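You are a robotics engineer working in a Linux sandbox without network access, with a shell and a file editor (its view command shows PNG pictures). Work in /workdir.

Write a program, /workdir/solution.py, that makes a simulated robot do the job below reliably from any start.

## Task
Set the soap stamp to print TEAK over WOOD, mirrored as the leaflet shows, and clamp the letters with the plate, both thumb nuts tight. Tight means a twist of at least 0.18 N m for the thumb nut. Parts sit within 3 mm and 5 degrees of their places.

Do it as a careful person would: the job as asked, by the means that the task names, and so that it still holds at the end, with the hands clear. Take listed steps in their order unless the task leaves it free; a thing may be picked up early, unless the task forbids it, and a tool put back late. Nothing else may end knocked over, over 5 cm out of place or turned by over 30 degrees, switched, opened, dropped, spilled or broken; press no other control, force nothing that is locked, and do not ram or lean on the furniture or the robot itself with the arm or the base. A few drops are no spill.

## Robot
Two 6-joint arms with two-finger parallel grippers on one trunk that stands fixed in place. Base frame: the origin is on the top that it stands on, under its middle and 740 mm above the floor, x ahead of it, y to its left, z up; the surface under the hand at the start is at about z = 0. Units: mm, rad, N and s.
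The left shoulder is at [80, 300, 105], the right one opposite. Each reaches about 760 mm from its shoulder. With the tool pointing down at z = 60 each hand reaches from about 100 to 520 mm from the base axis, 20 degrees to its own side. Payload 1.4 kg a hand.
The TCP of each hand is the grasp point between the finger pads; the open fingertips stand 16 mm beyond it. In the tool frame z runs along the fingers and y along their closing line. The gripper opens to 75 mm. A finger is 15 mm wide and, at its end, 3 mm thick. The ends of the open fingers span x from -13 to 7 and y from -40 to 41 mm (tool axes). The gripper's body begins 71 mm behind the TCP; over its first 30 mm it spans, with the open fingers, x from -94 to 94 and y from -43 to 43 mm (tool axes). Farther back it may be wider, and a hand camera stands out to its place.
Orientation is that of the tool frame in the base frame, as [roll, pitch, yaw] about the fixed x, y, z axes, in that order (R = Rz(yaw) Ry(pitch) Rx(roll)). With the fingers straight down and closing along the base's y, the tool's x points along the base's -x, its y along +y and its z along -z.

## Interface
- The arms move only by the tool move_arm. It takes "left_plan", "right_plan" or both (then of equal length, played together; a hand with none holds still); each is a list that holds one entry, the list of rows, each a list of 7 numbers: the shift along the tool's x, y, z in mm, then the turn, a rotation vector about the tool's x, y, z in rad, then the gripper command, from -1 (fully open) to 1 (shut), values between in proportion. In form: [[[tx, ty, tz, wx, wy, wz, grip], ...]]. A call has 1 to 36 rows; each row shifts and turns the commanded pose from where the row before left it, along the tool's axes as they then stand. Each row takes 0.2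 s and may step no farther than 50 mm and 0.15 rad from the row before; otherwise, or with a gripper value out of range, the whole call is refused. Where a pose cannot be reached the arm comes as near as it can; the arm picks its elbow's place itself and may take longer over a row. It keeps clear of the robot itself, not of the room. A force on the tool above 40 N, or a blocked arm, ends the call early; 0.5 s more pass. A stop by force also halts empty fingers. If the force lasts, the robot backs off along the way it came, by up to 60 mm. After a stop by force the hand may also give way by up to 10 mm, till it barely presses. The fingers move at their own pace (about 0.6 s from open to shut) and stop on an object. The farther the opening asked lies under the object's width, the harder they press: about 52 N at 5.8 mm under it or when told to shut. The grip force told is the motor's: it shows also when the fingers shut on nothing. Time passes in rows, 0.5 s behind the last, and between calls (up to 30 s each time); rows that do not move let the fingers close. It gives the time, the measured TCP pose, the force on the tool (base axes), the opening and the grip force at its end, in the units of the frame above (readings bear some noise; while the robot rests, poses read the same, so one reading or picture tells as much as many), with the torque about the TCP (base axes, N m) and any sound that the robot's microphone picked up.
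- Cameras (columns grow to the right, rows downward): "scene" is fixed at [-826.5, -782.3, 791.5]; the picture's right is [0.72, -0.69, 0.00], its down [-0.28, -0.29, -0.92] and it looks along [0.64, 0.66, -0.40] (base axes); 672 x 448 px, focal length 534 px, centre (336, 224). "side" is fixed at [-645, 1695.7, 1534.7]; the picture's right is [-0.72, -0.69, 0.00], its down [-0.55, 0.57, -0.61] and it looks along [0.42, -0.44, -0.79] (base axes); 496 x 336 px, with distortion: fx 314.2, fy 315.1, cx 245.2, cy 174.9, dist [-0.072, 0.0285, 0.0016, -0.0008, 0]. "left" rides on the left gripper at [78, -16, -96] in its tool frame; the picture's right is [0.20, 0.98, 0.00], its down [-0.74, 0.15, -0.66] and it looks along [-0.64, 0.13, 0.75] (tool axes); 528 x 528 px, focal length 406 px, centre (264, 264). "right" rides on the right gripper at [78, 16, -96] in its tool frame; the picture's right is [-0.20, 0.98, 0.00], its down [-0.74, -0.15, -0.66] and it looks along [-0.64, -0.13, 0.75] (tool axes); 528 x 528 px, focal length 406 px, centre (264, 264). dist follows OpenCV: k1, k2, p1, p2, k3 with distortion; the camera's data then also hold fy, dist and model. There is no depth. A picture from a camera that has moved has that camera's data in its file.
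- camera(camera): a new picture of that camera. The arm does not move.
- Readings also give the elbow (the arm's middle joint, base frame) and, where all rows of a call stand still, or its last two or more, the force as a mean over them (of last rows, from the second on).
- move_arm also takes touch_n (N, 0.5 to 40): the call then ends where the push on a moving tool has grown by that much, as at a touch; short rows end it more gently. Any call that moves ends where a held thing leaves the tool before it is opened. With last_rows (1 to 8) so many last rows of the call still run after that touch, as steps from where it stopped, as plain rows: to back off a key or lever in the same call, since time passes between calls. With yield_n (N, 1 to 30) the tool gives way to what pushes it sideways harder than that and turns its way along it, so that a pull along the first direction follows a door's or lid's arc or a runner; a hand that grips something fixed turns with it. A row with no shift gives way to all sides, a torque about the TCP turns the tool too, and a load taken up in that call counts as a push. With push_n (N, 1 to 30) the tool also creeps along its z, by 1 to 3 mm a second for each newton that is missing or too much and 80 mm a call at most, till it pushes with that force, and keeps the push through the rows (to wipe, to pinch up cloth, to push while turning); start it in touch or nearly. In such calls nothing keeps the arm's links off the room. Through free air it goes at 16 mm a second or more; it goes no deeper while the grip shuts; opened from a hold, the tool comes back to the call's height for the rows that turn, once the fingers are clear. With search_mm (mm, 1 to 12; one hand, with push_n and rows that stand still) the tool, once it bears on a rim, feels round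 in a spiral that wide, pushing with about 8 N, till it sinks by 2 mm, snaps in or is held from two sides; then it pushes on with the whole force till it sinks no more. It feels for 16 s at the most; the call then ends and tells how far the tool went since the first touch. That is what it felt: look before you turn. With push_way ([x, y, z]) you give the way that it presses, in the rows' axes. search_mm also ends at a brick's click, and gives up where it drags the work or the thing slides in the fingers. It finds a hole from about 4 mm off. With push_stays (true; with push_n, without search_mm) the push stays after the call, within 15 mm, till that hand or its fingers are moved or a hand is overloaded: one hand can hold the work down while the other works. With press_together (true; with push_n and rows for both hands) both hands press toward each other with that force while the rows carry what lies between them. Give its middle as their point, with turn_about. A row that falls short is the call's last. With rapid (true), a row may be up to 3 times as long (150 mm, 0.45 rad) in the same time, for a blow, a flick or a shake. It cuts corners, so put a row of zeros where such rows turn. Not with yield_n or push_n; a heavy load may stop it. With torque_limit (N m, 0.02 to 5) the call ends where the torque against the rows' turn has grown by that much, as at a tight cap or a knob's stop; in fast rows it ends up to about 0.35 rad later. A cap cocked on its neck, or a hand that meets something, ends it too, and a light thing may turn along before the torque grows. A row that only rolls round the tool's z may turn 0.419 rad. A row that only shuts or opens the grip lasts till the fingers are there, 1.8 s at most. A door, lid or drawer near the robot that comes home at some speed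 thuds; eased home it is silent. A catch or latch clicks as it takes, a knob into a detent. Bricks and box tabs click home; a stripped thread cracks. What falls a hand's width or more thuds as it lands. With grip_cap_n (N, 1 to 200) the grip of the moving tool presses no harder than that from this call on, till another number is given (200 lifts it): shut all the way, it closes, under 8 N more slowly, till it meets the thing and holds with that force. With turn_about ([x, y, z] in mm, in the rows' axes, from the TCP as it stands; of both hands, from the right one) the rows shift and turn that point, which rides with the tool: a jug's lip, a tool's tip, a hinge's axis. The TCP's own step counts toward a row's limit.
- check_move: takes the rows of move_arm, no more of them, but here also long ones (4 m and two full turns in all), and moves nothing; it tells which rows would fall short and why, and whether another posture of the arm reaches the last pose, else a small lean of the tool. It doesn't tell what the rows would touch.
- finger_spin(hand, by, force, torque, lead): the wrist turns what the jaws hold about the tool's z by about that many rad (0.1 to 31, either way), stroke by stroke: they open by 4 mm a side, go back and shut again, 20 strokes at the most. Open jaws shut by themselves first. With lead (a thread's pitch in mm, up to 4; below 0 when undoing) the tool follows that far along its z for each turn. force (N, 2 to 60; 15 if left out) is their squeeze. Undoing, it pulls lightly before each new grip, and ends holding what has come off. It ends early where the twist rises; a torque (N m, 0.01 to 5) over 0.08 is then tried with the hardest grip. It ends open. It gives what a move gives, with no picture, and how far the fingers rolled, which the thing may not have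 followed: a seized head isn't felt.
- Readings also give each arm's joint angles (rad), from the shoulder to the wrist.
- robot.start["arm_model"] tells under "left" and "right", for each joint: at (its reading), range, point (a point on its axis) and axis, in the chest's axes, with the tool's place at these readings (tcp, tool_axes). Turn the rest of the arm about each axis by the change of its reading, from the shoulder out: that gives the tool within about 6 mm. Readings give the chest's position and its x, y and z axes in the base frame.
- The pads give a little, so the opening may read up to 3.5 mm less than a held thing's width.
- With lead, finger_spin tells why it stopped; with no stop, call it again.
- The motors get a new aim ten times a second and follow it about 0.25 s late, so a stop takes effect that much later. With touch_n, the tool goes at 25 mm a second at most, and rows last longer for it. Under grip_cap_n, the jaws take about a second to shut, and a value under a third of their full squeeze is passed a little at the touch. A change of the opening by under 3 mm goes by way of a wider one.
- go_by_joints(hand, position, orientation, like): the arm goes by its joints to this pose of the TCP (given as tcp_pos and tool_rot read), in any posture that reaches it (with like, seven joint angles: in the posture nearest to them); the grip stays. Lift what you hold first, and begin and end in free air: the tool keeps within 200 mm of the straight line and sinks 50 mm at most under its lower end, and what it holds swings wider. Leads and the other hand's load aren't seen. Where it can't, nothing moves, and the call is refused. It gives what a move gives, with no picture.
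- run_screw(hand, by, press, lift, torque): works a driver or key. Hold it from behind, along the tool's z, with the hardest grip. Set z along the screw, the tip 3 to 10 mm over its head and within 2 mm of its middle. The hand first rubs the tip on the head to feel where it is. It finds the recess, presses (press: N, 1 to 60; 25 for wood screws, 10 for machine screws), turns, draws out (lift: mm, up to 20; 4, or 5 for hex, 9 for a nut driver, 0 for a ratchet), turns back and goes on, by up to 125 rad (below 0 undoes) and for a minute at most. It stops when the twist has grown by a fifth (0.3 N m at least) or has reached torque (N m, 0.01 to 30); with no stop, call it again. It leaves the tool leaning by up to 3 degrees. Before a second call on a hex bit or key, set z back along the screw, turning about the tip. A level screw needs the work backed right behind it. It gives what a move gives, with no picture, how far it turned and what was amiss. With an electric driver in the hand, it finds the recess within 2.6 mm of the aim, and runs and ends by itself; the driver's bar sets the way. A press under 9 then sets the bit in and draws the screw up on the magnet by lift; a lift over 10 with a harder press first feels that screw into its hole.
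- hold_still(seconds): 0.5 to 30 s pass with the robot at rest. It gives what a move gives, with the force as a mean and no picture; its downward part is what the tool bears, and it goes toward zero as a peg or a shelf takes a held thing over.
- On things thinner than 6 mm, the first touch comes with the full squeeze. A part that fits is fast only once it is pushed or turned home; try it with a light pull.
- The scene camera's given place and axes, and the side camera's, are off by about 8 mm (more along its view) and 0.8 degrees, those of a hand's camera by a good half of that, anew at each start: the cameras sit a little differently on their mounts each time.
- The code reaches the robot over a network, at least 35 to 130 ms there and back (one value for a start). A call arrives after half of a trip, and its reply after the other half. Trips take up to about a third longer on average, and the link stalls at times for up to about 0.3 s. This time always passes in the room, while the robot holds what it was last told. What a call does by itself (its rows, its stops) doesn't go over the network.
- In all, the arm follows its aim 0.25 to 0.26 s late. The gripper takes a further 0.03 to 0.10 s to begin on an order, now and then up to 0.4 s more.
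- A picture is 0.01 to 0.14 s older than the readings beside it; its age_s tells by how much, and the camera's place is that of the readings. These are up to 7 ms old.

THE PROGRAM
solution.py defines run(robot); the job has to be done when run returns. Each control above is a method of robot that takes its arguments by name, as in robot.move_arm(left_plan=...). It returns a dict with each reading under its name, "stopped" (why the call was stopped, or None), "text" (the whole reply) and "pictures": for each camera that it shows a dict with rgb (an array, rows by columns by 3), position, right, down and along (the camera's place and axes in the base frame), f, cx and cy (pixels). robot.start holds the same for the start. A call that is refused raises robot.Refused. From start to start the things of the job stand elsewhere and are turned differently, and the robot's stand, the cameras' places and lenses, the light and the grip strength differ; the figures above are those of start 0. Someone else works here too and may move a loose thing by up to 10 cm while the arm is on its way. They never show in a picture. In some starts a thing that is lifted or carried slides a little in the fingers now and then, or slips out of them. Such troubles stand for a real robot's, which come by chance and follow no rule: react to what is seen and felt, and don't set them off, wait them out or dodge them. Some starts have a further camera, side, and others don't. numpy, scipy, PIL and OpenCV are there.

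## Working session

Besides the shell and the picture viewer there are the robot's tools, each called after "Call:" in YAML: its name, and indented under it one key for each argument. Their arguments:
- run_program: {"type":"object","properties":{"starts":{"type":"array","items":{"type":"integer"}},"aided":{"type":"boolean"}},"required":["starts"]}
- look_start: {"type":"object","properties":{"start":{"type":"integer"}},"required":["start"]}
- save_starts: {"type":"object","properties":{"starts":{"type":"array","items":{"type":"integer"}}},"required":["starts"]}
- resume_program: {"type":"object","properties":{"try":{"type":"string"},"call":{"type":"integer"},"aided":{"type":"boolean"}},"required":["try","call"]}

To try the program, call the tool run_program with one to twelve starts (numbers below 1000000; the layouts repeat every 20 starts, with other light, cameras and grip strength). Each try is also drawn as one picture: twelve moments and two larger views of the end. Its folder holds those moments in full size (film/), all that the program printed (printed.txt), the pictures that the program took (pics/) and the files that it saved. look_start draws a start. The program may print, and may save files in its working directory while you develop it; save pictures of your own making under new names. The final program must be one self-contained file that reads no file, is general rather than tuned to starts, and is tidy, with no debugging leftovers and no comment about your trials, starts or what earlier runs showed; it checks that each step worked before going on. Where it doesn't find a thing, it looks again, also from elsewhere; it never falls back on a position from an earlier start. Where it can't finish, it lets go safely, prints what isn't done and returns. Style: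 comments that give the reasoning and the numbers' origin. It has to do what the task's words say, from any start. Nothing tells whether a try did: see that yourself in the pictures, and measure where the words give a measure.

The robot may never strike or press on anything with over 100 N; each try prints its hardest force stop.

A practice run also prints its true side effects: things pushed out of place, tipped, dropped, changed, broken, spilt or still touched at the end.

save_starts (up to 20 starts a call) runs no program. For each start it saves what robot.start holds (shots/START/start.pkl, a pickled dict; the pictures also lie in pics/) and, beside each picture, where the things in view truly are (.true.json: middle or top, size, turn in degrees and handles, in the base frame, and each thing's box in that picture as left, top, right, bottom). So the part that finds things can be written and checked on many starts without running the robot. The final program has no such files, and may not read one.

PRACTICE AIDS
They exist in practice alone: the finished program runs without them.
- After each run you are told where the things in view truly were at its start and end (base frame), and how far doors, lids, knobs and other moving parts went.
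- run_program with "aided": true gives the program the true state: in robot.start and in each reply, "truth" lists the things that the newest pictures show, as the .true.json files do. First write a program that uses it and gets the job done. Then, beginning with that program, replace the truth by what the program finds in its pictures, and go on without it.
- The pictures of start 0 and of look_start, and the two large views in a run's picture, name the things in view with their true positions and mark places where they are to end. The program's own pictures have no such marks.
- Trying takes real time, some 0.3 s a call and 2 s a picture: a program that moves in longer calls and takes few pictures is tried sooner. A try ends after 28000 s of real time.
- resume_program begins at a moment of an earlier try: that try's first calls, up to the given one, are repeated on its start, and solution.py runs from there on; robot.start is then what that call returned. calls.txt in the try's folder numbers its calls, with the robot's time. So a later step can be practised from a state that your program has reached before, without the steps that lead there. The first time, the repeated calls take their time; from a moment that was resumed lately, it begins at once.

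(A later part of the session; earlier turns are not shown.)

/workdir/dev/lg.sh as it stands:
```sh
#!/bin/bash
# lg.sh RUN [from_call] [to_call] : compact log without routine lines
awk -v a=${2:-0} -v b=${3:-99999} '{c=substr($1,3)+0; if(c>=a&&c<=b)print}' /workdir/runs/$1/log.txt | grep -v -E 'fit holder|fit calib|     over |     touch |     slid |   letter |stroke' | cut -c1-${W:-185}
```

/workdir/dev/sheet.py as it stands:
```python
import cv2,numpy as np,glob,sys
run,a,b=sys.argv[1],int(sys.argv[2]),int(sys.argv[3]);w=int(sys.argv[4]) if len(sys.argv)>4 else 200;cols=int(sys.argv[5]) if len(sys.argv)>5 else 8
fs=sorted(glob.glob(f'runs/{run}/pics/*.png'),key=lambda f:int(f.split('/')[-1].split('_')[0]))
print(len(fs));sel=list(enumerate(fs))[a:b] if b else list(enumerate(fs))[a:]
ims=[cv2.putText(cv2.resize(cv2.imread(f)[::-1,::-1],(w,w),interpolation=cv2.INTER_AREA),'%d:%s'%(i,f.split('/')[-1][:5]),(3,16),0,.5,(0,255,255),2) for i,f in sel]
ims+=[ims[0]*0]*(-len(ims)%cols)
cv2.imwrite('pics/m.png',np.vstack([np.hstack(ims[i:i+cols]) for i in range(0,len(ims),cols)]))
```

```bash
cd /workdir && cat src/h_plan.py
```

```text
# ----------------------------------------------------------------------------------------------
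# Choosing grips, places to change the grip, and points of view
# ----------------------------------------------------------------------------------------------

STRAIGHT = 18.0         # mm that the hand comes straight along its fingers

# How the hand comes to a grip: turned off it by a skew, how wide open, and with what room to spare.
Approach = collections.namedtuple("Approach", "skew opening room")
# How a thing is to be taken; direct tells whether that grip can bring it to its goal.
Plan = collections.namedtuple("Plan", "arm grip approach direct")


class Grips:
    """The ways to hold a shape: poses of the tool in its frame, and how much each is disliked."""

    def __init__(self, shape, width, frames, pitches, places):
        """The fingers come down in one of the frames, closing along its y and pitched about that.

        The places are those of the pads' middle, as (aside, height); the first is the best.
        """
        self.shape, self.width, self.opening = shape, width, width + 13
        self.points = hand_points(self.opening)
        pitches = sorted({sign * pitch for sign in (-1, 1) for pitch in pitches})
        choices = list(itertools.product(frames, pitches, places))
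        self.places_each = len(places)
        self.dislike = np.array([abs(pitch) / 40 + np.abs(np.subtract(place, places[0])) @ (0.1, 0.2)
                                 for _, pitch, place in choices])
        self.poses = np.array([frame @ pose((aside, 0, height), turn(pitch * DEG * Y) @ DOWN) @ pose(-PAD)
                               for frame, pitch, (aside, height) in choices])
        if shape is BLOCK:
            self.poses = np.array([shifted(grip, min(self.too_near_foot(grip), 6) * Z) for grip in self.poses])
            self.dislike[[self.too_near_foot(grip) > 3 for grip in self.poses]] = np.inf
        self.standing = np.array([self.can_stand(grip) for grip in self.poses])
        # Where there is no room otherwise, the fingers come less wide, or askew, as a small part turns
        # into line when they close; at the last, their tips may brush the ground.
        self.approaches = [Approach(pose(), self.opening, 1.2), Approach(pose(), width + 7, 1.2)]
        if shape is not PLATE:
            skews = sorted(itertools.product((0, -15, 15, -25, 25, -34, 34), [0], (0, -22, 22)), key=norm)[1:]
            self.approaches += [Approach(turn_about(PAD, np.array(skew) * DEG), width + 16, 1.2) for skew in skews]
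        self.approaches += [Approach(pose(), width + 8, room) for room in (-1, -2.5)]

    def too_near_foot(self, grip):
        """Across its foot a block is wider than its body, so there the fingers are to keep 7.5 mm off the foot."""
        x, _, z = apply(grip, self.points[:, :3]).T
        gap = np.hypot(np.maximum(np.abs(x) - BODY / 2, 0), np.maximum(z - FOOT_TOP, 0)).min()
        return max(7.5 - gap, 0) * abs(grip[1, 1])

    def over_spot(self, grip, up=Z):
        """The tool's pose, over a spot, that lets the part come to rest with this side up.

        Tilted by over 40 degrees the hand's body would meet the ground. So the part may be let go
        on an edge, leaning by up to 0.7 of the angle at which it would topple the other way.
        """
        shape, rest = self.shape, self.shape.resting(up)
        axis = unit(np.cross((rest @ grip)[:3, 2], -Z))
        sole = np.split(shape.solids[0], 2)[0] - shape.middle
        toppling = np.arctan2((sole @ np.cross(axis, Z)).max(), -sole[0, 2]) if up[2] > 0.9 else 24 * DEG
        lean = np.clip(np.arccos(np.clip(-grip[:3, 2] @ up, -1, 1)) - 38 * DEG, 0, 0.7 * toppling)
        return shape.grounded(pose(rotation=turn(axis * lean)) @ rest) @ grip

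    def can_stand(self, grip):
        return grip[2, 2] < 0.2 and clearance(placed(self.over_spot(grip), self.points)) > 1.2

    def best_holds(self, arm, costs, count):
        """So many holds of least cost, as (arm, grip, cost), each with another turn of the tool."""
        best = costs.reshape(-1, self.places_each).argmin(1) + np.arange(0, len(costs), self.places_each)
        return [(arm, self.poses[i], costs[i]) for i in sorted(best, key=costs.item)[:count] if costs[i] < np.inf]


def spins(step, first=0):
    return [spun(pose(), yaw * DEG) for yaw in range(first, 360, step)]


# The tips go 12 mm down a block, 9 mm down a nut's wheel, across two of its flats, and 2.5 mm past
# the plate's underside, unless it lies on the board.
GRIPS = {BLOCK: Grips(BLOCK, BODY, spins(90), (0, 8, 16, 24, 34, 44, 50, 56, 62, 72, 84, 96, 110, 125, 140),
                      [(aside, 25) for aside in (0, -3, 3, -5.5, 5.5)] + [(aside, 17) for aside in (0, -4, 4)]),
         NUT: Grips(NUT, NUT_WIDTH, spins(30, 15), (0, 8, 16, 28, 40, 52, 66, 78, 90, 110, 140, 150),
                    [(1.5, 12), (0, 6)]),
         PLATE: Grips(PLATE, PLATE_SIZE[1], spins(180), (0, 8, 16), [(0, 2.5), (-8, 2.5), (8, 2.5), (0, 6.5)])}
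# A block that has fallen along a wall is taken by its ends, and laid where there is room.
ENDWISE = Grips(BLOCK, LETTER_TOP, [side @ pose(LETTER_TOP / 2 * Z, turn(np.pi / 2 * X)) @ half
                                    for side in spins(90) for half in spins(180)],
                (0, 8, 16, 24, 34, 44, 54), [(0, 0), (0, 3), (-4, 1), (4, 1)])


def kind_of_grip(shape, grip):
    return ENDWISE if shape is BLOCK and abs(grip[2, 1]) > 0.9 else GRIPS[shape]


def strain(arm, tools, ways):
    """Cost of coming near the joints' limits at these poses, or on the way in; infinite beyond them.

    Each of the ways makes the poses on the way from the poses at its end.
    """
    margin = np.min([arm.margin(tools)] + [arm.margin(way(tools)) for way in ways], axis=0)
    return np.where((margin > SAFE_MARGIN) & arm.keeps_off_robot(tools), 8 * np.maximum(0.2 - margin, 0), np.inf)


def drawn_back(tools):
    return tools @ pose(-STRAIGHT * Z)


def moved_by(offset):
    return lambda tools: pose(offset) @ tools


def crowding(room, points, tool, ways, needed=1.2):
    """Cost of the hand's coming near other things at this pose or on the way in."""
    least = np.inf
    for there in [tool] + [way(tool) for way in ways]:
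        least = min(least, room(placed(there, points)))
        if least < needed:
            return np.inf
    return 0.4 * max(0, 5 - least)


def turning_range(arm, tools, axis):
    """How far the wrist gets round an upright axis from these poses, and 9 mm lower: back, and clockwise."""
    step, ends = 2.5 * DEG, []
    for way in (-1, 1):
        turns = np.array([turn_about(axis, -way * i * step * Z) for i in range(1, 96)])
        free = np.isfinite(strain(arm, turns @ tools[..., None, :, :], [moved_by(-9 * Z)]))
        ends.append(way * step * np.cumprod(free, -1).sum(-1))
    return ends


class Goal:
    """Where a part is to end: frames that are as good as one another, and the way in to them."""

    def __init__(self, frames, ways, width, opening, steepest, dislike=lambda arm, tools: 0):
        self.frames, self.ways, self.opening, self.steepest = frames, ways, opening, steepest
        self.points = np.vstack([hand_points(width), hand_points(opening)])     # holding it, and letting go
        self.dislike = dislike      # any further cost of an arm's poses there

    def costs(self, arm, room, grips):
        """For each of these grips, the cost of the best frame and which one that is."""
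        tools = np.array(self.frames)[:, None] @ grips
        costs = strain(arm, tools, self.ways) + np.where(-grips[:, 2, 2] > np.cos(self.steepest), 0, np.inf)
        costs[np.isfinite(costs)] += self.dislike(arm, tools[np.isfinite(costs)])
        best = costs.argmin(0)
        costs = costs.min(0)
        for i in np.flatnonzero(np.isfinite(costs)):
            costs[i] += crowding(room, self.points, tools[best[i], i], self.ways)
        return costs, best


class Planner:
    """Plans one carry of a thing: to its goal, or to a spot from which that is nearer."""

    CHANGE = 3.0        # the cost of setting a thing down and taking it anew

    def __init__(self, arms, bench, thing, goal):
        self.arms, self.bench, self.thing, self.goal = arms, bench, thing, goal
        self.grips, self.room = GRIPS[thing.shape], bench.obstacles(thing)
        self.finals = {arm: goal.costs(arm, self.room, self.grips.poses)[0] + self.grips.dislike for arm in arms}

    def pick_costs(self, arm, grips, approach):
        frame = self.bench.settled(self.thing)
        tools, points = frame @ grips.poses @ approach.skew, hand_points(approach.opening)
        if self.thing.in_place:     # the closing fingers are not to catch its neighbours
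            points = np.vstack([points, hand_points(grips.width + 3)])
        downwards = -tools[:, 2, 2]
        costs = strain(arm, tools, [drawn_back]) + np.where(downwards > 0.5, 0.5 * (1 - downwards), np.inf)
        for i in np.flatnonzero(np.isfinite(costs)):
            costs[i] += crowding(self.room, points, tools[i], [drawn_back], approach.room)
        for side, bad in self.thing.bad_grips:
            alike = np.einsum("nij,ij->n", tools[:, :3, :3], bad[:3, :3]) > 2.9
            costs += 2.5 * alike * (side == arm.side and norm(bad[:3, 3] - frame[:3, 3]) < 50)
        # The more often it has failed, the more the choice is left to chance, so that it differs.
        failures = len(self.thing.bad_grips)
        return costs + np.random.default_rng(failures).uniform(0, 0.6 * failures, len(costs))

    def choose_grip(self):
        """A plan, or None where no hand can take the thing."""
        kinds = [self.grips] + [ENDWISE] * (self.thing.shape is BLOCK)
        # Any kind of grip is better than brushing the ground.
        for grips, approach in sorted(((grips, approach) for grips in kinds for approach in grips.approaches),
                                      key=lambda choice: -choice[1].room):
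            picks = {arm: self.pick_costs(arm, grips, approach) for arm in self.arms}
            totals = {arm: picks[arm] + (np.inf if grips is ENDWISE else self.finals[arm]) for arm in self.arms}
            arm = min(self.arms, key=lambda one: totals[one].min())
            if totals[arm].min() > self.CHANGE:
                cost, hold, _ = self.choose_spot([hold for one in self.arms
                                                  for hold in grips.best_holds(one, picks[one] + grips.dislike, 30)])
                if cost + self.CHANGE < totals[arm].min():
                    return Plan(*hold[:2], approach, False)
            if np.isfinite(totals[arm].min()):
                return Plan(arm, grips.poses[totals[arm].argmin()], approach, True)
        return None

    def onward(self, frames, grip_costs, count):
        """For a thing at each of these frames, the cost of taking it again and the tool's pose for that.

        So many of each arm's cheapest grips are tried.
        """
        holds = [hold for arm in self.arms for hold in self.grips.best_holds(arm, grip_costs[arm], count)]
        if not holds:
            return np.full(len(frames), np.inf), frames
        costs = np.array([strain(arm, frames @ grip, [drawn_back]) + cost for arm, grip, cost in holds])
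        return costs.min(0), frames @ np.array([grip for _, grip, _ in holds])[costs.argmin(0)]

    def choose_spot(self, holds):
        """The least cost of setting the thing down from one of these holds, that hold, and the tool's pose."""
        best, grips, spots = (np.inf, None, None), self.grips, self.bench.free_spots(self.thing)
        if not (holds and len(spots)):
            return best
        held = kind_of_grip(self.thing.shape, holds[0][1])
        costs, next_tools = self.onward(spots, self.finals, 6)
        # Where the goal can't be reached from a spot, a spot near one from which it can is the next best.
        good = np.unique(spots[np.isfinite(costs), :3, 3], axis=0)
        remote = np.linalg.norm(spots[:, None, :3, 3] - good, axis=-1).min(1, initial=900) / 50
        endings = [(grips.over_spot(hold[1]), hold, np.minimum(costs, 3 * self.CHANGE + remote), costs, next_tools)
                   for hold in holds if held.can_stand(hold[1])]
        if not (self.thing.upright and endings):
            # It may also be laid on its side, turned so that a slanting grip can stand it up.
            sides = [up for up in grips.shape.ups if abs(up[2]) < 0.3]
            nearest = [np.argmin(np.array(sides) @ grip[:3, 2]) for _, grip, _ in holds] if sides else []
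            for i in set(nearest):
                lying = grips.shape.resting(sides[i])
                slanting = [0 if stands and clearance(placed(lying @ grip, grips.points)) > 2.5 else np.inf
                            for grip, stands in zip(grips.poses, grips.standing)] + grips.dislike
                costs, next_tools = self.onward(spots @ lying, dict.fromkeys(self.arms, slanting), 4)
                rest = costs + 5 * self.CHANGE + remote
                endings += [(grips.over_spot(hold[1], sides[i]), hold, rest, costs, next_tools)
                            for hold, side in zip(holds, nearest) if side == i]
        detour = np.linalg.norm(spots[:, :3, 3] - self.goal.frames[0][:3, 3], axis=1) / 400
        ways = [drawn_back, moved_by(15 * Z)]
        totals = np.array([cost + strain(arm, spots @ over_spot, ways) + rest + detour
                           for over_spot, (arm, _, cost), rest, _, _ in endings])
        # Crowding is slow to work out and only adds to the cost, so the cheapest are tried first.
        for flat in np.argsort(totals, axis=None)[:4000]:
            if totals.flat[flat] >= best[0]:
                break
            (over_spot, hold, _, costs, next_tools), i = endings[flat // len(spots)], flat % len(spots)
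            total = totals.flat[flat] + crowding(self.room, held.points, spots[i] @ over_spot, ways)
            if total + costs[i] < np.inf:
                total += crowding(self.room, grips.points, next_tools[i], [drawn_back])
            if total < best[0]:
                best = total, hold, spots[i] @ over_spot
        return best


# Poses of the tool that have the origin in view, a little under the fingertips in the picture.
VIEWS = {side: np.array([
    pose(rotation=turn(yaw * DEG * Z) @ turn(-tilt * DEG * Y) @ turn(lean * DEG * X) @ DOWN)
    @ pose(-MOUNT[side][:3, 3] - distance * np.array([-np.sin(24 * DEG), 0, np.cos(24 * DEG)]))
    for yaw in range(0, 360, 15) for tilt in (-30, -15, 0, 15, 30, 45) for lean in (-20, 0, 20)
    for distance in (200, 235, 280, 340)]) for side in HANDED}


def choose_view(arms, bench, point, earlier, slants, normal=Z, searching=False):
    """An arm and a pose for a look at a point: close, unlike the earlier poses, and within a range
    of degrees from the normal. Seen from straight above, a flat face may mirror the lamp.

    In a search it is rather the pose that shows most of what has not been searched.
    """
    options = []
    for arm in arms:
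        tools = pose(point) @ VIEWS[arm.side]
        cameras = tools @ inverse(arm.hand)
        rays = cameras[:, :3, 3] - point
        slant = np.degrees(np.arccos(np.clip(unit(rays) @ normal, -1, 1)))
        costs = (strain(arm, tools, []) + np.abs(slant - np.clip(slant, *slants)) / 8
                 + 0.25 * np.abs(arm.joints_for(tools) - arm.joints).max(1)
                 + np.where(tools[:, 2, 3] > TRAVEL_HEIGHT + 18, 0, np.inf))
        costs += -3 * newly_seen(arm, bench, cameras) if searching else np.linalg.norm(rays, axis=1) / 100
        for other in earlier:
            costs += 3 * np.exp(2.5 * (np.einsum("nij,ij->n", tools[:, :3, :3], other[:3, :3]) - 3)
                                - ((tools - other)[:, :3, 3] ** 2).sum(1) / 200 ** 2)
        options += [(costs[i], arm, tools[i]) for i in np.argsort(costs)[:150] if np.isfinite(costs[i])]
    room, points = bench.obstacles(), hand_points(FULL_OPENING)
    for _, arm, tool in sorted(options, key=lambda option: option[0]):
        if (room(placed(tool, points)) > 15
                and not bench.behind_leaflet((tool @ inverse(arm.hand))[:3, 3], point)[0]):
            return arm, tool
    return None, None


def newly_seen(arm, bench, cameras):
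    """For each pose of the camera, how many unsearched cells it shows, as a share of the most."""
    rays = cameras[:, None, :3, 3] - bench.cells[bench.wanting > 0]
    shot = arm.open_shot
    pixels = shot.project(np.eye(4), np.einsum("nci,nij->ncj", -rays, cameras[:, :3, :3]).reshape(-1, 3))
    shown = shot.look_up(shot.well_inside(shot.open_view()), pixels).reshape(rays.shape[:2])
    counts = (shown & plain_to_see(rays)).sum(1)
    return counts / max(counts.max(), 1)
```

```bash
cd /workdir && python3 dev/sheet.py 030_start163 71 81 380 4
```

```text
86
```

View /workdir/pics/m.png

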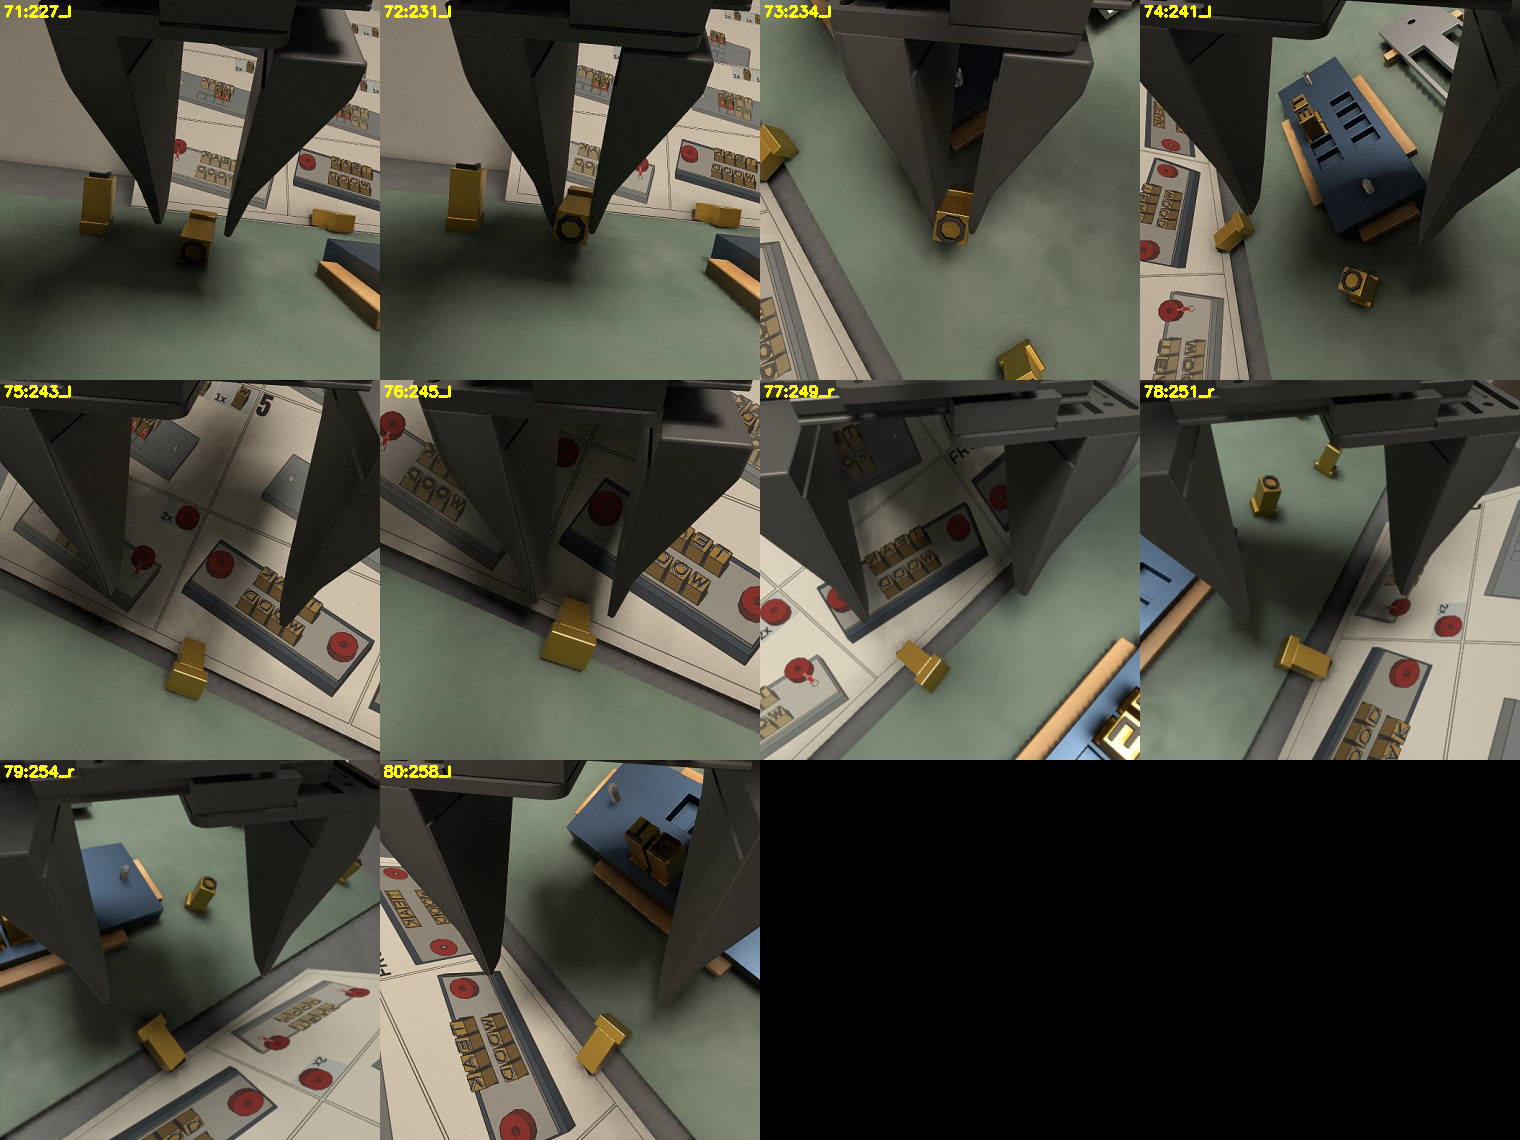

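```bash
cd /workdir && W=170 dev/lg.sh 030_start161 96 130 | head -30; W=170 dev/lg.sh 030_start166 306 368 | head -50; python3 dev/sheet.py 030_start161 40 48 380 4
```

```text
[c97 p37 t211]   fit hold 0.94 16 [ 0.11 -0.01  0.03] [-0.16  0.02  0.08]
[c98 p37 t212] FORCED DROP E [-0. -0. 29.]
[c100 p37 t215] SETBACK forced drop
[c306 p83 t612] FORCED DROP D [-8. -4. 23.]
[c308 p83 t614] SETBACK forced drop
[c331 p91 t688] PLAN brass None 0.00 w0.7 [383.  -2.  34.] yaw -91 tilt 96 | true  d  d=[ 2.2  5.2 -7.5] yaw -90.0 tilt 23
[c331 p91 t688]      right relay 50.5 1.2 [  0.   0. -22.] grip [-2.5 12.  17.2] z [-0. -1. -0.] joints [ 52.  41.  68.  65.  97. -63.] cpu 83
[c336 p93 t708] SETBACK it is not where it was
[c336 p93 t708] PLAN brass T 0.00 w0.6 [377. -11.  42.] yaw -2 tilt 0 | true  d  d=[-3.9 -4.   0.5] yaw -90.0 tilt 23
[c336 p93 t708]      right relay 28.0 1.2 [0. 0. 0.] grip [ 0.   2.5 35.7] z [ 0.    0.14 -0.99] joints [ 47.  39.  66.  66.  87. -45.] cpu 86
[c338 p94 t713]   take None 0.00 w0.2 [  5.99 -14.24  10.23] [-95.65   3.81  -3.44] | true  d  d=[ 3.5 -1.1 -8.3] yaw -90.0 tilt 23
[c338 p94 t713] SETBACK it lies otherwise than it seemed to
[c338 p94 t713] PLAN brass None 0.00 w0.2 [384.  -8.  33.] yaw -7 tilt 96 | true  d  d=[ 3.5 -1.1 -8.3] yaw -90.0 tilt 23
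[c338 p94 t713]      left relay 28.0 1.2 [0. 0. 0.] grip [ -0.  -13.   33.2] z [ 0.    0.77 -0.64] joints [ 30.  25.  98.  35.  49. -57.] cpu 88
[c343 p96 t729] SETBACK it is not where it was
[c343 p96 t729] PLAN brass None 0.00 w0.0 [384.  -8.  33.] yaw -7 tilt 96 | true  d  d=[ 3.5 -1.1 -8.3] yaw -90.0 tilt 23
[c343 p96 t729]      left relay 28.0 1.2 [0. 0. 0.] grip [ -0.  -12.4  30.9] z [ 0.    0.77 -0.64] joints [ 22.  29. 108.  29.  47. 113.] cpu 90
[c346 p97 t740]   take T 0.00 w0.9 [-4.12  6.88 25.35] [ 69.26 -79.56  72.  ] | true  d  d=[0.2 6.5 1.4] yaw -90.0 tilt 23
[c346 p97 t740] SETBACK it lies otherwise than it seemed to
[c346 p97 t740] PLAN brass T 0.00 w0.9 [381.  -0.  42.] yaw 91 tilt 0 | true  d  d=[0.2 6.5 1.4] yaw -90.0 tilt 23
[c346 p97 t740]      right relay 28.0 1.2 [0. 0. 0.] grip [-0.   0.  35.7] z [ 0.14  0.   -0.99] joints [ 48.  41.  62.  68.  87. -48.] cpu 91
[c351 p99 t757] SETBACK it is not where it was
[c351 p99 t757] PLAN brass None 0.00 w0.4 [385.  -5.  32.] yaw 86 tilt 96 | true  d  d=[ 4.1  2.1 -9.3] yaw -90.0 tilt 23
[c351 p99 t757]      right relay 23.0 -2.5 [0. 0. 0.] grip [ -0.  -12.   31.5] z [ 0.    0.88 -0.47] joints [ 52.  24.  97.  36. 119.  47.] cpu 101
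[c356 p101 t779] SETBACK it is not where it was
[c356 p101 t779] PLAN brass None 0.00 w0.6 [384.  -2.  32.] yaw 89 tilt 96 | true  d  d=[ 3.8  5.4 -8.9] yaw -90.0 tilt 23
[c356 p101 t779]      right relay 50.5 1.2 [  0.   0. -22.] grip [  2.5 -12.   17.2] z [ 0.  1. -0.] joints [ 52.  41.  68.  65.  97. -64.] cpu 106
[c361 p103 t800] SETBACK it is not where it was
[c361 p103 t800] PLAN brass None 0.00 w1.6 [386.  -5.  36.] yaw -90 tilt 85 | true  d  d=[ 5.6  2.6 -4.5] yaw -90.0 tilt 23
[c361 p103 t800]      left relay 31.0 1.2 [-34.   0.   0.] grip [-16.4   0.   27. ] z [ 0.95  0.   -0.31] joints [28. 48. 62. 68. 56. 12.] cpu 112
[c367 p105 t827] SETBACK it is not where it was
146
```

View /workdir/pics/m.png

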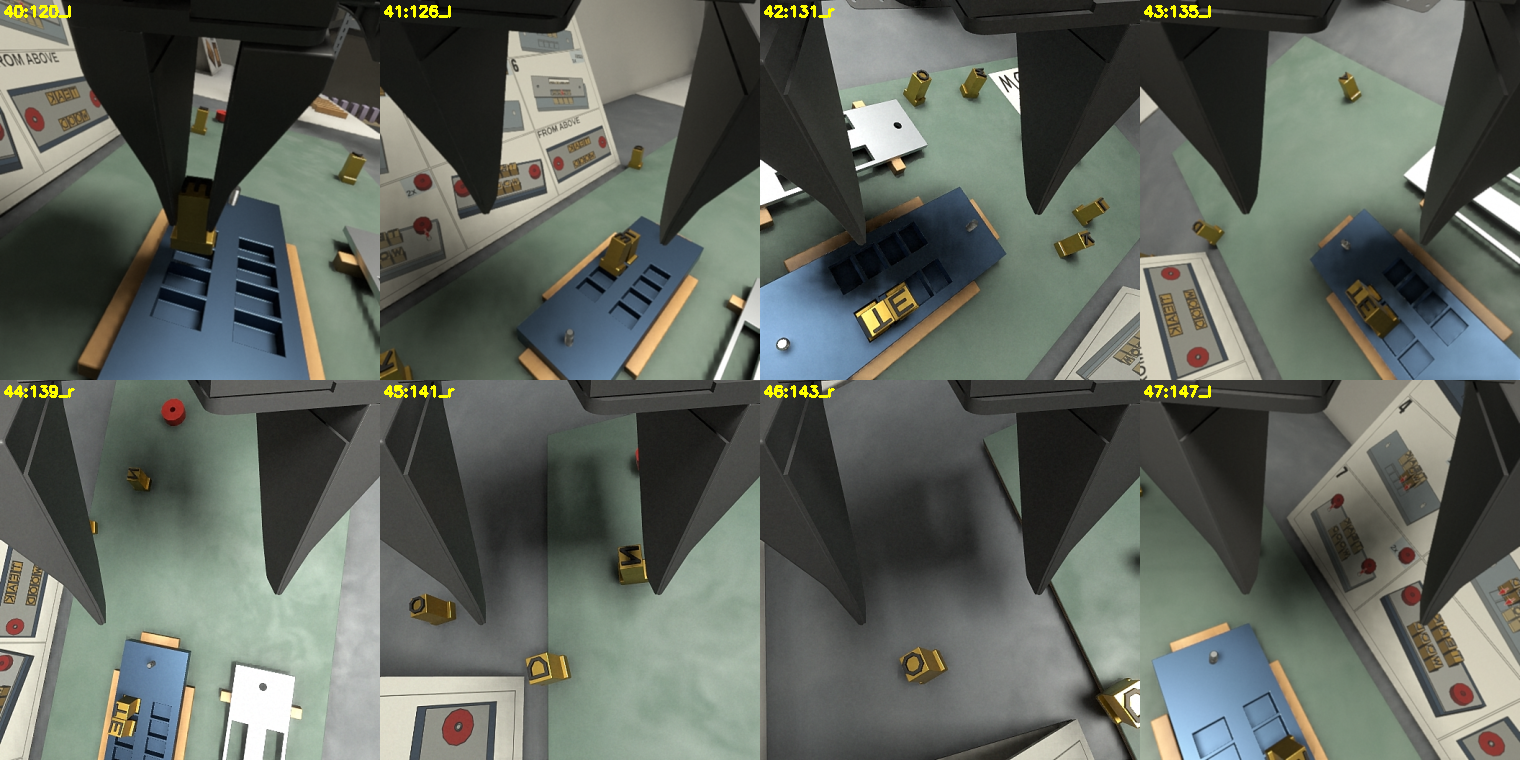

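```bash
cd /workdir && cat src/f_bench.py
```

```text
# ----------------------------------------------------------------------------------------------
# What is known to lie on the bench
# ----------------------------------------------------------------------------------------------

def plain_to_see(rays):
    """Whether a part would be found along these rays to the camera: it is near enough, not seen
    too flat, and not from straight above, where it mirrors the lamp."""
    distance = np.linalg.norm(rays, axis=-1)
    steepness = unit(rays)[..., 2]
    return (distance < 370) & (np.cos(56 * DEG) < steepness) & (steepness < np.cos(14 * DEG))


def hand_points(opening):
    """Points all over the hand (tool frame), each with the room that it needs in a fourth column.

    The room grows away from the fingertips, since the hand's tilt is only known to 2 degrees or so.
    """
    points = []
    sections = FINGER_SECTIONS[::-1]
    for z in (16, 13, 9, 5, 0, -6, -13, -21, -32, -45, -58):
        far, near, thick = (np.interp(z, sections[:, 0], sections[:, i]) for i in (1, 2, 3))
        points += [(x, sign * (opening / 2 + outwards), z, (16 - z) / 30) for sign in (-1, 1)
                   for x in np.linspace(far, near, 4 if z > -10 else 5) for outwards in (0, thick)]
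    points += [(x, y, -71, 4) for x in np.linspace(-94, 94, 13) for y in np.linspace(-43, 43, 6)]
    points += [(x, y, z, 6) for x in (-94, -47, 0, 47, 98) for y in (-43, 0, 43) for z in (-101, -135)]
    points += [(*-WRIST_TO_TCP, 85)]        # the wrist, whose motor stands out
    return np.array(points)


def placed(tool, points):
    return np.c_[apply(tool, points[:, :3]), points[:, 3]]


def clearance(points):
    """Room between such points and the table."""
    return (points[:, 2] - points[:, 3]).min()


class Thing:
    """A block, a nut or the plate."""

    def __init__(self, shape, frame):
        self.shape, self.frame, self.worth = shape, frame, 0.0
        self.votes = np.zeros((len(LETTERS), 4))        # for each letter at each quarter turn of the frame
        self.in_place = False       # put where it is to end
        self.looks = []             # poses of the tool from which it was looked at closely
        self.bad_grips = []         # arms and poses of the tool with which it could not be taken
        self.bad_spots = []         # places where it could not be set down

    @property
    def middle(self):
        return apply(self.frame, self.shape.middle)

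    @property
    def upright(self):
        return self.frame[2, 2] > 0.97

    @property
    def letter(self):
        return LETTERS[self.votes.max(1).argmax()] if self.votes.any() else None

    @property
    def symmetric(self):
        return self.letter in ("O", "N", "I")

    @property
    def lead(self):
        """By how much its letter, this way round, leads all other readings."""
        rivals = self.votes.copy()
        rivals[self.votes.max(1).argmax(), ::2 if self.symmetric else 4] = 0
        return self.votes.max() - rivals.max()

    @property
    def known(self):
        """A lying block shows its letter at such a slant that it may well be misread."""
        return self.shape is not BLOCK or self.upright and self.lead > SURE

    def absorb(self, sighting, newest_counts=False):
        """Takes over what a picture shows, where that is better than what was known."""
        count = {BLOCK: 4 if sighting.frame[2, 2] > 0.9 else 2, NUT: 12, PLATE: 2}[self.shape]
        twins = [spun(sighting.frame, 2 * np.pi * i / count) for i in range(count)]
        steps = int(np.argmin([norm(difference(self.frame, twin)[3:]) for twin in twins]))
        alike = norm(difference(self.frame, twins[steps])[3:]) < 0.5
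        if newest_counts or sighting.worth > 0.9 * self.worth and (alike or sighting.merit > 0.6):
            self.frame, self.worth = twins[steps], sighting.worth
            self.votes *= alike
        elif not alike:
            return
        if self.shape is BLOCK:
            # Older votes fade, so that good views can overrule them.
            self.votes *= 1 - 0.1 * min(sighting.votes.max(), 2)
            self.votes += np.roll(sighting.votes, -steps * 4 // count, 1)
            best = self.votes[self.votes.max(1).argmax()]
            quarter = int((best[:2] + best[2:] if self.symmetric else best).argmax())
            self.frame, self.votes = spun(self.frame, quarter * np.pi / 2), np.roll(self.votes, -quarter, 1)


class Bench:
    """The fixtures, placed by the holder's frame, and the loose things among them."""

    def __init__(self):
        self.holder, self.things = None, []
        # Boxes, as frame and half sizes, and how far they are padded. The robot refuses to bring a
        # hand within 70 mm of the axis of an arm's base.
        self.fixtures = [(pose(), (56, 56, 100), 0), (pose(-75 * X), (45, 35, 600), 0)]      # the mast
        self.fixtures += [(pose(base * (1, 1, 0)), (0, 0, 100), 76) for base in BASE.values()]
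        # The places to search: all within the arms' reach.
        self.cells = np.array([(x, y, 20.0) for x in range(80, 720, 30) for y in range(-540, 541, 30)
                               if np.hypot(x - 60, abs(y) - 300) < 680])
        self.wanting = np.ones(len(self.cells), int)        # in how many more pictures each is to be seen
        self.last_loss = np.array([350.0, 0, 0])            # a search spreads from here

    def search_anew(self, around=None):
        room = self.obstacles(fixtures_only=True)
        self.wanting = np.array([int(room(np.r_[cell + 20 * Z, 0][None]) > 8) for cell in self.cells])
        if around is not None:
            # What is lost mostly lies close by, but may be hidden or washed out in any one picture.
            self.last_loss = around
            self.wanting[np.linalg.norm((self.cells - around)[:, :2], axis=1) < 130] *= 2
        for thing in self.things:
            thing.looks = thing.looks[-1:]

    def set_holder(self, frame):
        self.holder = frame
        self.leaflet = frame @ pose((0, LEAFLET_Y, -HOLDER_TOP), turn(-LEAFLET_LEAN * X))
        length, depth, height = HOLDER_SIZE
        slope = LEAFLET_HEIGHT / np.cos(LEAFLET_LEAN)
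        boxes = [((0, BOARD_Y, -HOLDER_TOP), (BOARD_SIZE[0] / 2, BOARD_SIZE[1] / 2, BOARD_TOP)),
                 (-height * Z, (length / 2, depth / 2, height)),
                 (-height * Z, (length / 2 + 12, 22, 7)), (-height * Z, (52, depth / 2 + 12, 7)),      # its stops
                 ((0, LEAFLET_Y + 100, -HOLDER_TOP), (LEAFLET_WIDTH / 2, 100, 4)),     # the leaflet's foot
                 ((0, LEAFLET_Y + 140, 0), (130, 60, 120)),                            # and its prop
                 ((0, WALL_Y + 100, 0), (2000, 100, 2000))]
        for side in (-1, 1):
            boxes += [(side * STUD_X * X, (3, 3, STUD_TOP)),
                      ((side * RESTS_X, RESTS_Y, -HOLDER_TOP), (6, 46, RESTS_TOP))]
        self.fixtures[4:] = [(frame @ pose(middle), half, 0) for middle, half in boxes]
        self.fixtures += [(self.leaflet @ pose((0, 4, slope / 2)), (LEAFLET_WIDTH / 2, 4, slope / 2), 6)]

    @property
    def on_rests(self):
        return self.holder @ pose((0, RESTS_Y, RESTS_TOP - HOLDER_TOP))

    def ground_at(self, point, thing=None):
        """Height of what a thing would rest on there."""
        for plate in self.all(PLATE):
            inside = PLATE.corners.max(0) - np.abs(apply(inverse(plate.frame), point))
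            if plate is not thing and inside[:2].min() > 4:
                return plate.frame[2, 3] + PLATE_SIZE[2]
        x, y, _ = apply(inverse(self.holder), point)
        if abs(x) < HOLDER_SIZE[0] / 2 - 4 and abs(y) < HOLDER_SIZE[1] / 2 - 4:
            return HOLDER_TOP
        return BOARD_TOP if self.inside_board(point) > 0 else 0.0

    def settled(self, thing, ray=-Z):
        """A loose thing's frame, brought to the ground along a ray if it was seen near it."""
        gap = apply(thing.frame, thing.shape.corners)[:, 2].min() - self.ground_at(thing.middle, thing)
        return shifted(thing.frame, ray * gap / max(-ray[2], 0.5) * (abs(gap) < 6 and not thing.in_place))

    def over_holder(self, points):
        """Whether a part there would lie on the holder, or lean on it."""
        return (np.abs(apply(inverse(self.holder), points)[..., :2]) < np.array(HOLDER_SIZE[:2]) / 2 + 6).all(-1)

    def inside_board(self, point):
        return (np.array(BOARD_SIZE) / 2 - np.abs(apply(inverse(self.holder), point)[:2] - (0, BOARD_Y))).min()

    def all(self, shape):
        return [thing for thing in self.things if thing.shape is shape]

    def loose(self, shape):
        return [thing for thing in self.all(shape) if not thing.in_place]

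    def obstacles(self, ignoring=None, fixtures_only=False):
        """Returns a function that gives the least room left round points of four columns."""
        boxes = [(*box, False) for box in self.fixtures]
        for thing in self.things:
            if thing is not ignoring and not fixtures_only:
                solids = thing.shape.solids if thing.shape is BLOCK else [thing.shape.corners]
                frame = self.settled(thing)
                boxes += [(frame @ pose((solid.max(0) + solid.min(0)) / 2), np.ptp(solid, axis=0) / 2, 0.3,
                           not thing.in_place) for solid in solids]
        frames, halves, paddings, loose = (np.array(column, float) for column in zip(*boxes))
        into = np.linalg.inv(frames)[:, :3]

        def room(points):
            middle = points[:, :3].mean(0)
            extent = np.linalg.norm(points[:, :3] - middle, axis=1).max() + points[:, 3].max() + 30
            near = (np.abs(into[..., :3] @ middle + into[..., 3]) - halves).max(1) - paddings < extent
            beyond = np.abs(into[near, :, :3] @ points[:, :3].T + into[near, :, 3:]) - halves[near, :, None]
            distance = np.linalg.norm(np.maximum(beyond, 0), axis=1) + np.minimum(beyond.max(1), 0)
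            # Under the hand's body a loose thing is out of the camera's sight, so it gets twice the room.
            distance -= paddings[near, None] + loose[near, None] * np.minimum(points[:, 3], 5)
            return (np.minimum(distance.min(0, initial=np.inf), points[:, 2]) - points[:, 3]).min()

        return room

    def behind_leaflet(self, eye, points):
        eye, points = apply(inverse(self.leaflet), eye), apply(inverse(self.leaflet), np.atleast_2d(points))
        crossing = eye + (points - eye) * eye[1] / np.minimum(eye[1] - points[:, 1:2], -1e-6)
        return (points[:, 1] > -5) & (np.abs(crossing[:, 0]) < LEAFLET_WIDTH / 2 + 15)

    def take_in(self, shot, view, target=None):
        """Brings the things up to date with a picture. Returns whether it shows the target."""
        shown = self.update(shot, view, BLOCK, target) + self.update(shot, view, NUT, target)
        if target in self.loose(PLATE) or not self.all(PLATE):
            shown += self.update_plate(shot, view)
        self.wanting -= (shot.look_up(shot.well_inside(view & (glare(shot.rgb) < 0.5)), shot.pixel_of(self.cells))
                         & ~self.behind_leaflet(shot.camera[:3, 3], self.cells)
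                         & plain_to_see(shot.camera[:3, 3] - self.cells))
        return target in shown

    def update_plate(self, shot, view):
        view = view & (shot.cover([(shot.seen_from_here(thing.frame), BLOCK) for thing in self.all(BLOCK)], 3) == 0)
        sighting = find_plate(shot, view, [plate.frame for plate in self.all(PLATE)])
        if sighting is None:
            return []
        if not self.all(PLATE):
            self.things.append(Thing(PLATE, sighting.frame))
        self.all(PLATE)[0].absorb(sighting, True)
        return self.all(PLATE)

    def sightings(self, shot, view, shape, target):
        """The loose blocks, or nuts, in a picture, best first. The target is first sought where it was."""
        eye, taken = shot.camera[:3, 3], [thing for thing in self.all(shape) if thing.in_place]
        expected = [sight(shot, shape, self.settled(thing, unit(thing.middle - eye)), view)
                    for thing in self.loose(shape) if thing is target]
        expected = [sighting for sighting in expected if sighting.share > 0.55 and sighting.in_view > 0.5]
        taken += [sighting for sighting in expected if sighting.share > 0.75]
        rest = view & (shot.cover([(shot.seen_from_here(one.frame), shape) for one in taken], 13) == 0)
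        others = [sighting for sighting in find_parts(shot, shape, rest, self.ground_at)
                  if not self.behind_leaflet(eye, sighting.middle)[0]
                  and all(norm(one.middle - sighting.middle) > 15 for one in taken)]
        for sighting in expected:
            rivals = [other for other in others if norm(other.middle - sighting.middle) < 15]
            if all(rival.share < sighting.share + 0.12 for rival in rivals):
                return [sighting] + sorted(set(others) - set(rivals), key=lambda other: -other.worth)
        return sorted(others, key=lambda other: -other.worth)

    def update(self, shot, view, shape, target):
        """Matches the blocks, or the nuts, in a picture to the known ones. Returns those that it shows well."""
        unseen, shown = self.loose(shape), []
        for sighting in self.sightings(shot, view, shape, target):
            thing = min(unseen, key=lambda one: norm(one.middle - sighting.middle), default=None)
            # Errors of the camera's pose grow with the distance; so did those of the earlier sighting.
            if thing is None or norm(thing.middle - sighting.middle) > 14 + 0.04 * sighting.distance:
                crowded = any(norm(one.middle - sighting.middle) < 16 for one in self.all(shape))
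                if sighting.merit < 0.6 or sighting.in_view < 0.6 or crowded:
                    continue
                thing = Thing(shape, sighting.frame)
                self.things.append(thing)
            else:
                unseen.remove(thing)
            shown += [thing] * (sighting.share > 0.55)
            thing.absorb(sighting, thing is target and thing in shown)
        self.forget_missing(shot, view, unseen)
        return shown

    def forget_missing(self, shot, view, things):
        """Drops things whose place is in plain view and shows nothing of their colour."""
        for thing in things:
            frame = shot.seen_from_here(thing.frame)
            place = view & (shot.paint(shot.blank(), frame, thing.shape.solids) > 0)
            whole = shot.look_up(view, shot.project(frame, thing.shape.edges[:, :3])).mean() > 0.85
            if whole and place.any() and norm(frame[:3, 3]) < 340:
                if (evidence_of(shot, thing.shape.colour, view)[place] > -0.1).mean() < 0.1:
                    self.things.remove(thing)
                    if thing.known or thing.looks:
                        self.search_anew(thing.middle)

    def free_spots(self, thing):
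        """Frames in which a thing can be set down: flat and empty, on the board or close beside it."""
        if thing.shape is PLATE:
            return np.array([self.on_rests, spun(self.on_rests, np.pi)])
        room = self.obstacles(thing)
        spots = [np.r_[cell[:2], self.ground_at(cell)] for cell in self.cells[self.cells[:, 0] < 480]
                 if abs(self.inside_board(cell)) > 24 and self.inside_board(cell) > -90
                 and all(norm((cell - bad)[:2]) > 45 for bad in thing.bad_spots)]
        disc = np.vstack([(0, 0), polygon(0, 0, 16, 6), polygon(0, 0, 32, 14)])
        ring = np.array([(x, y, z, 0) for x, y in disc for z in (6, 14)])
        return np.array([lying_flat(*spot, yaw * DEG) for spot in spots
                         if spot[2] <= BOARD_TOP and room(ring + np.r_[spot, 0]) > 2.5 for yaw in range(0, 360, 15)])
```

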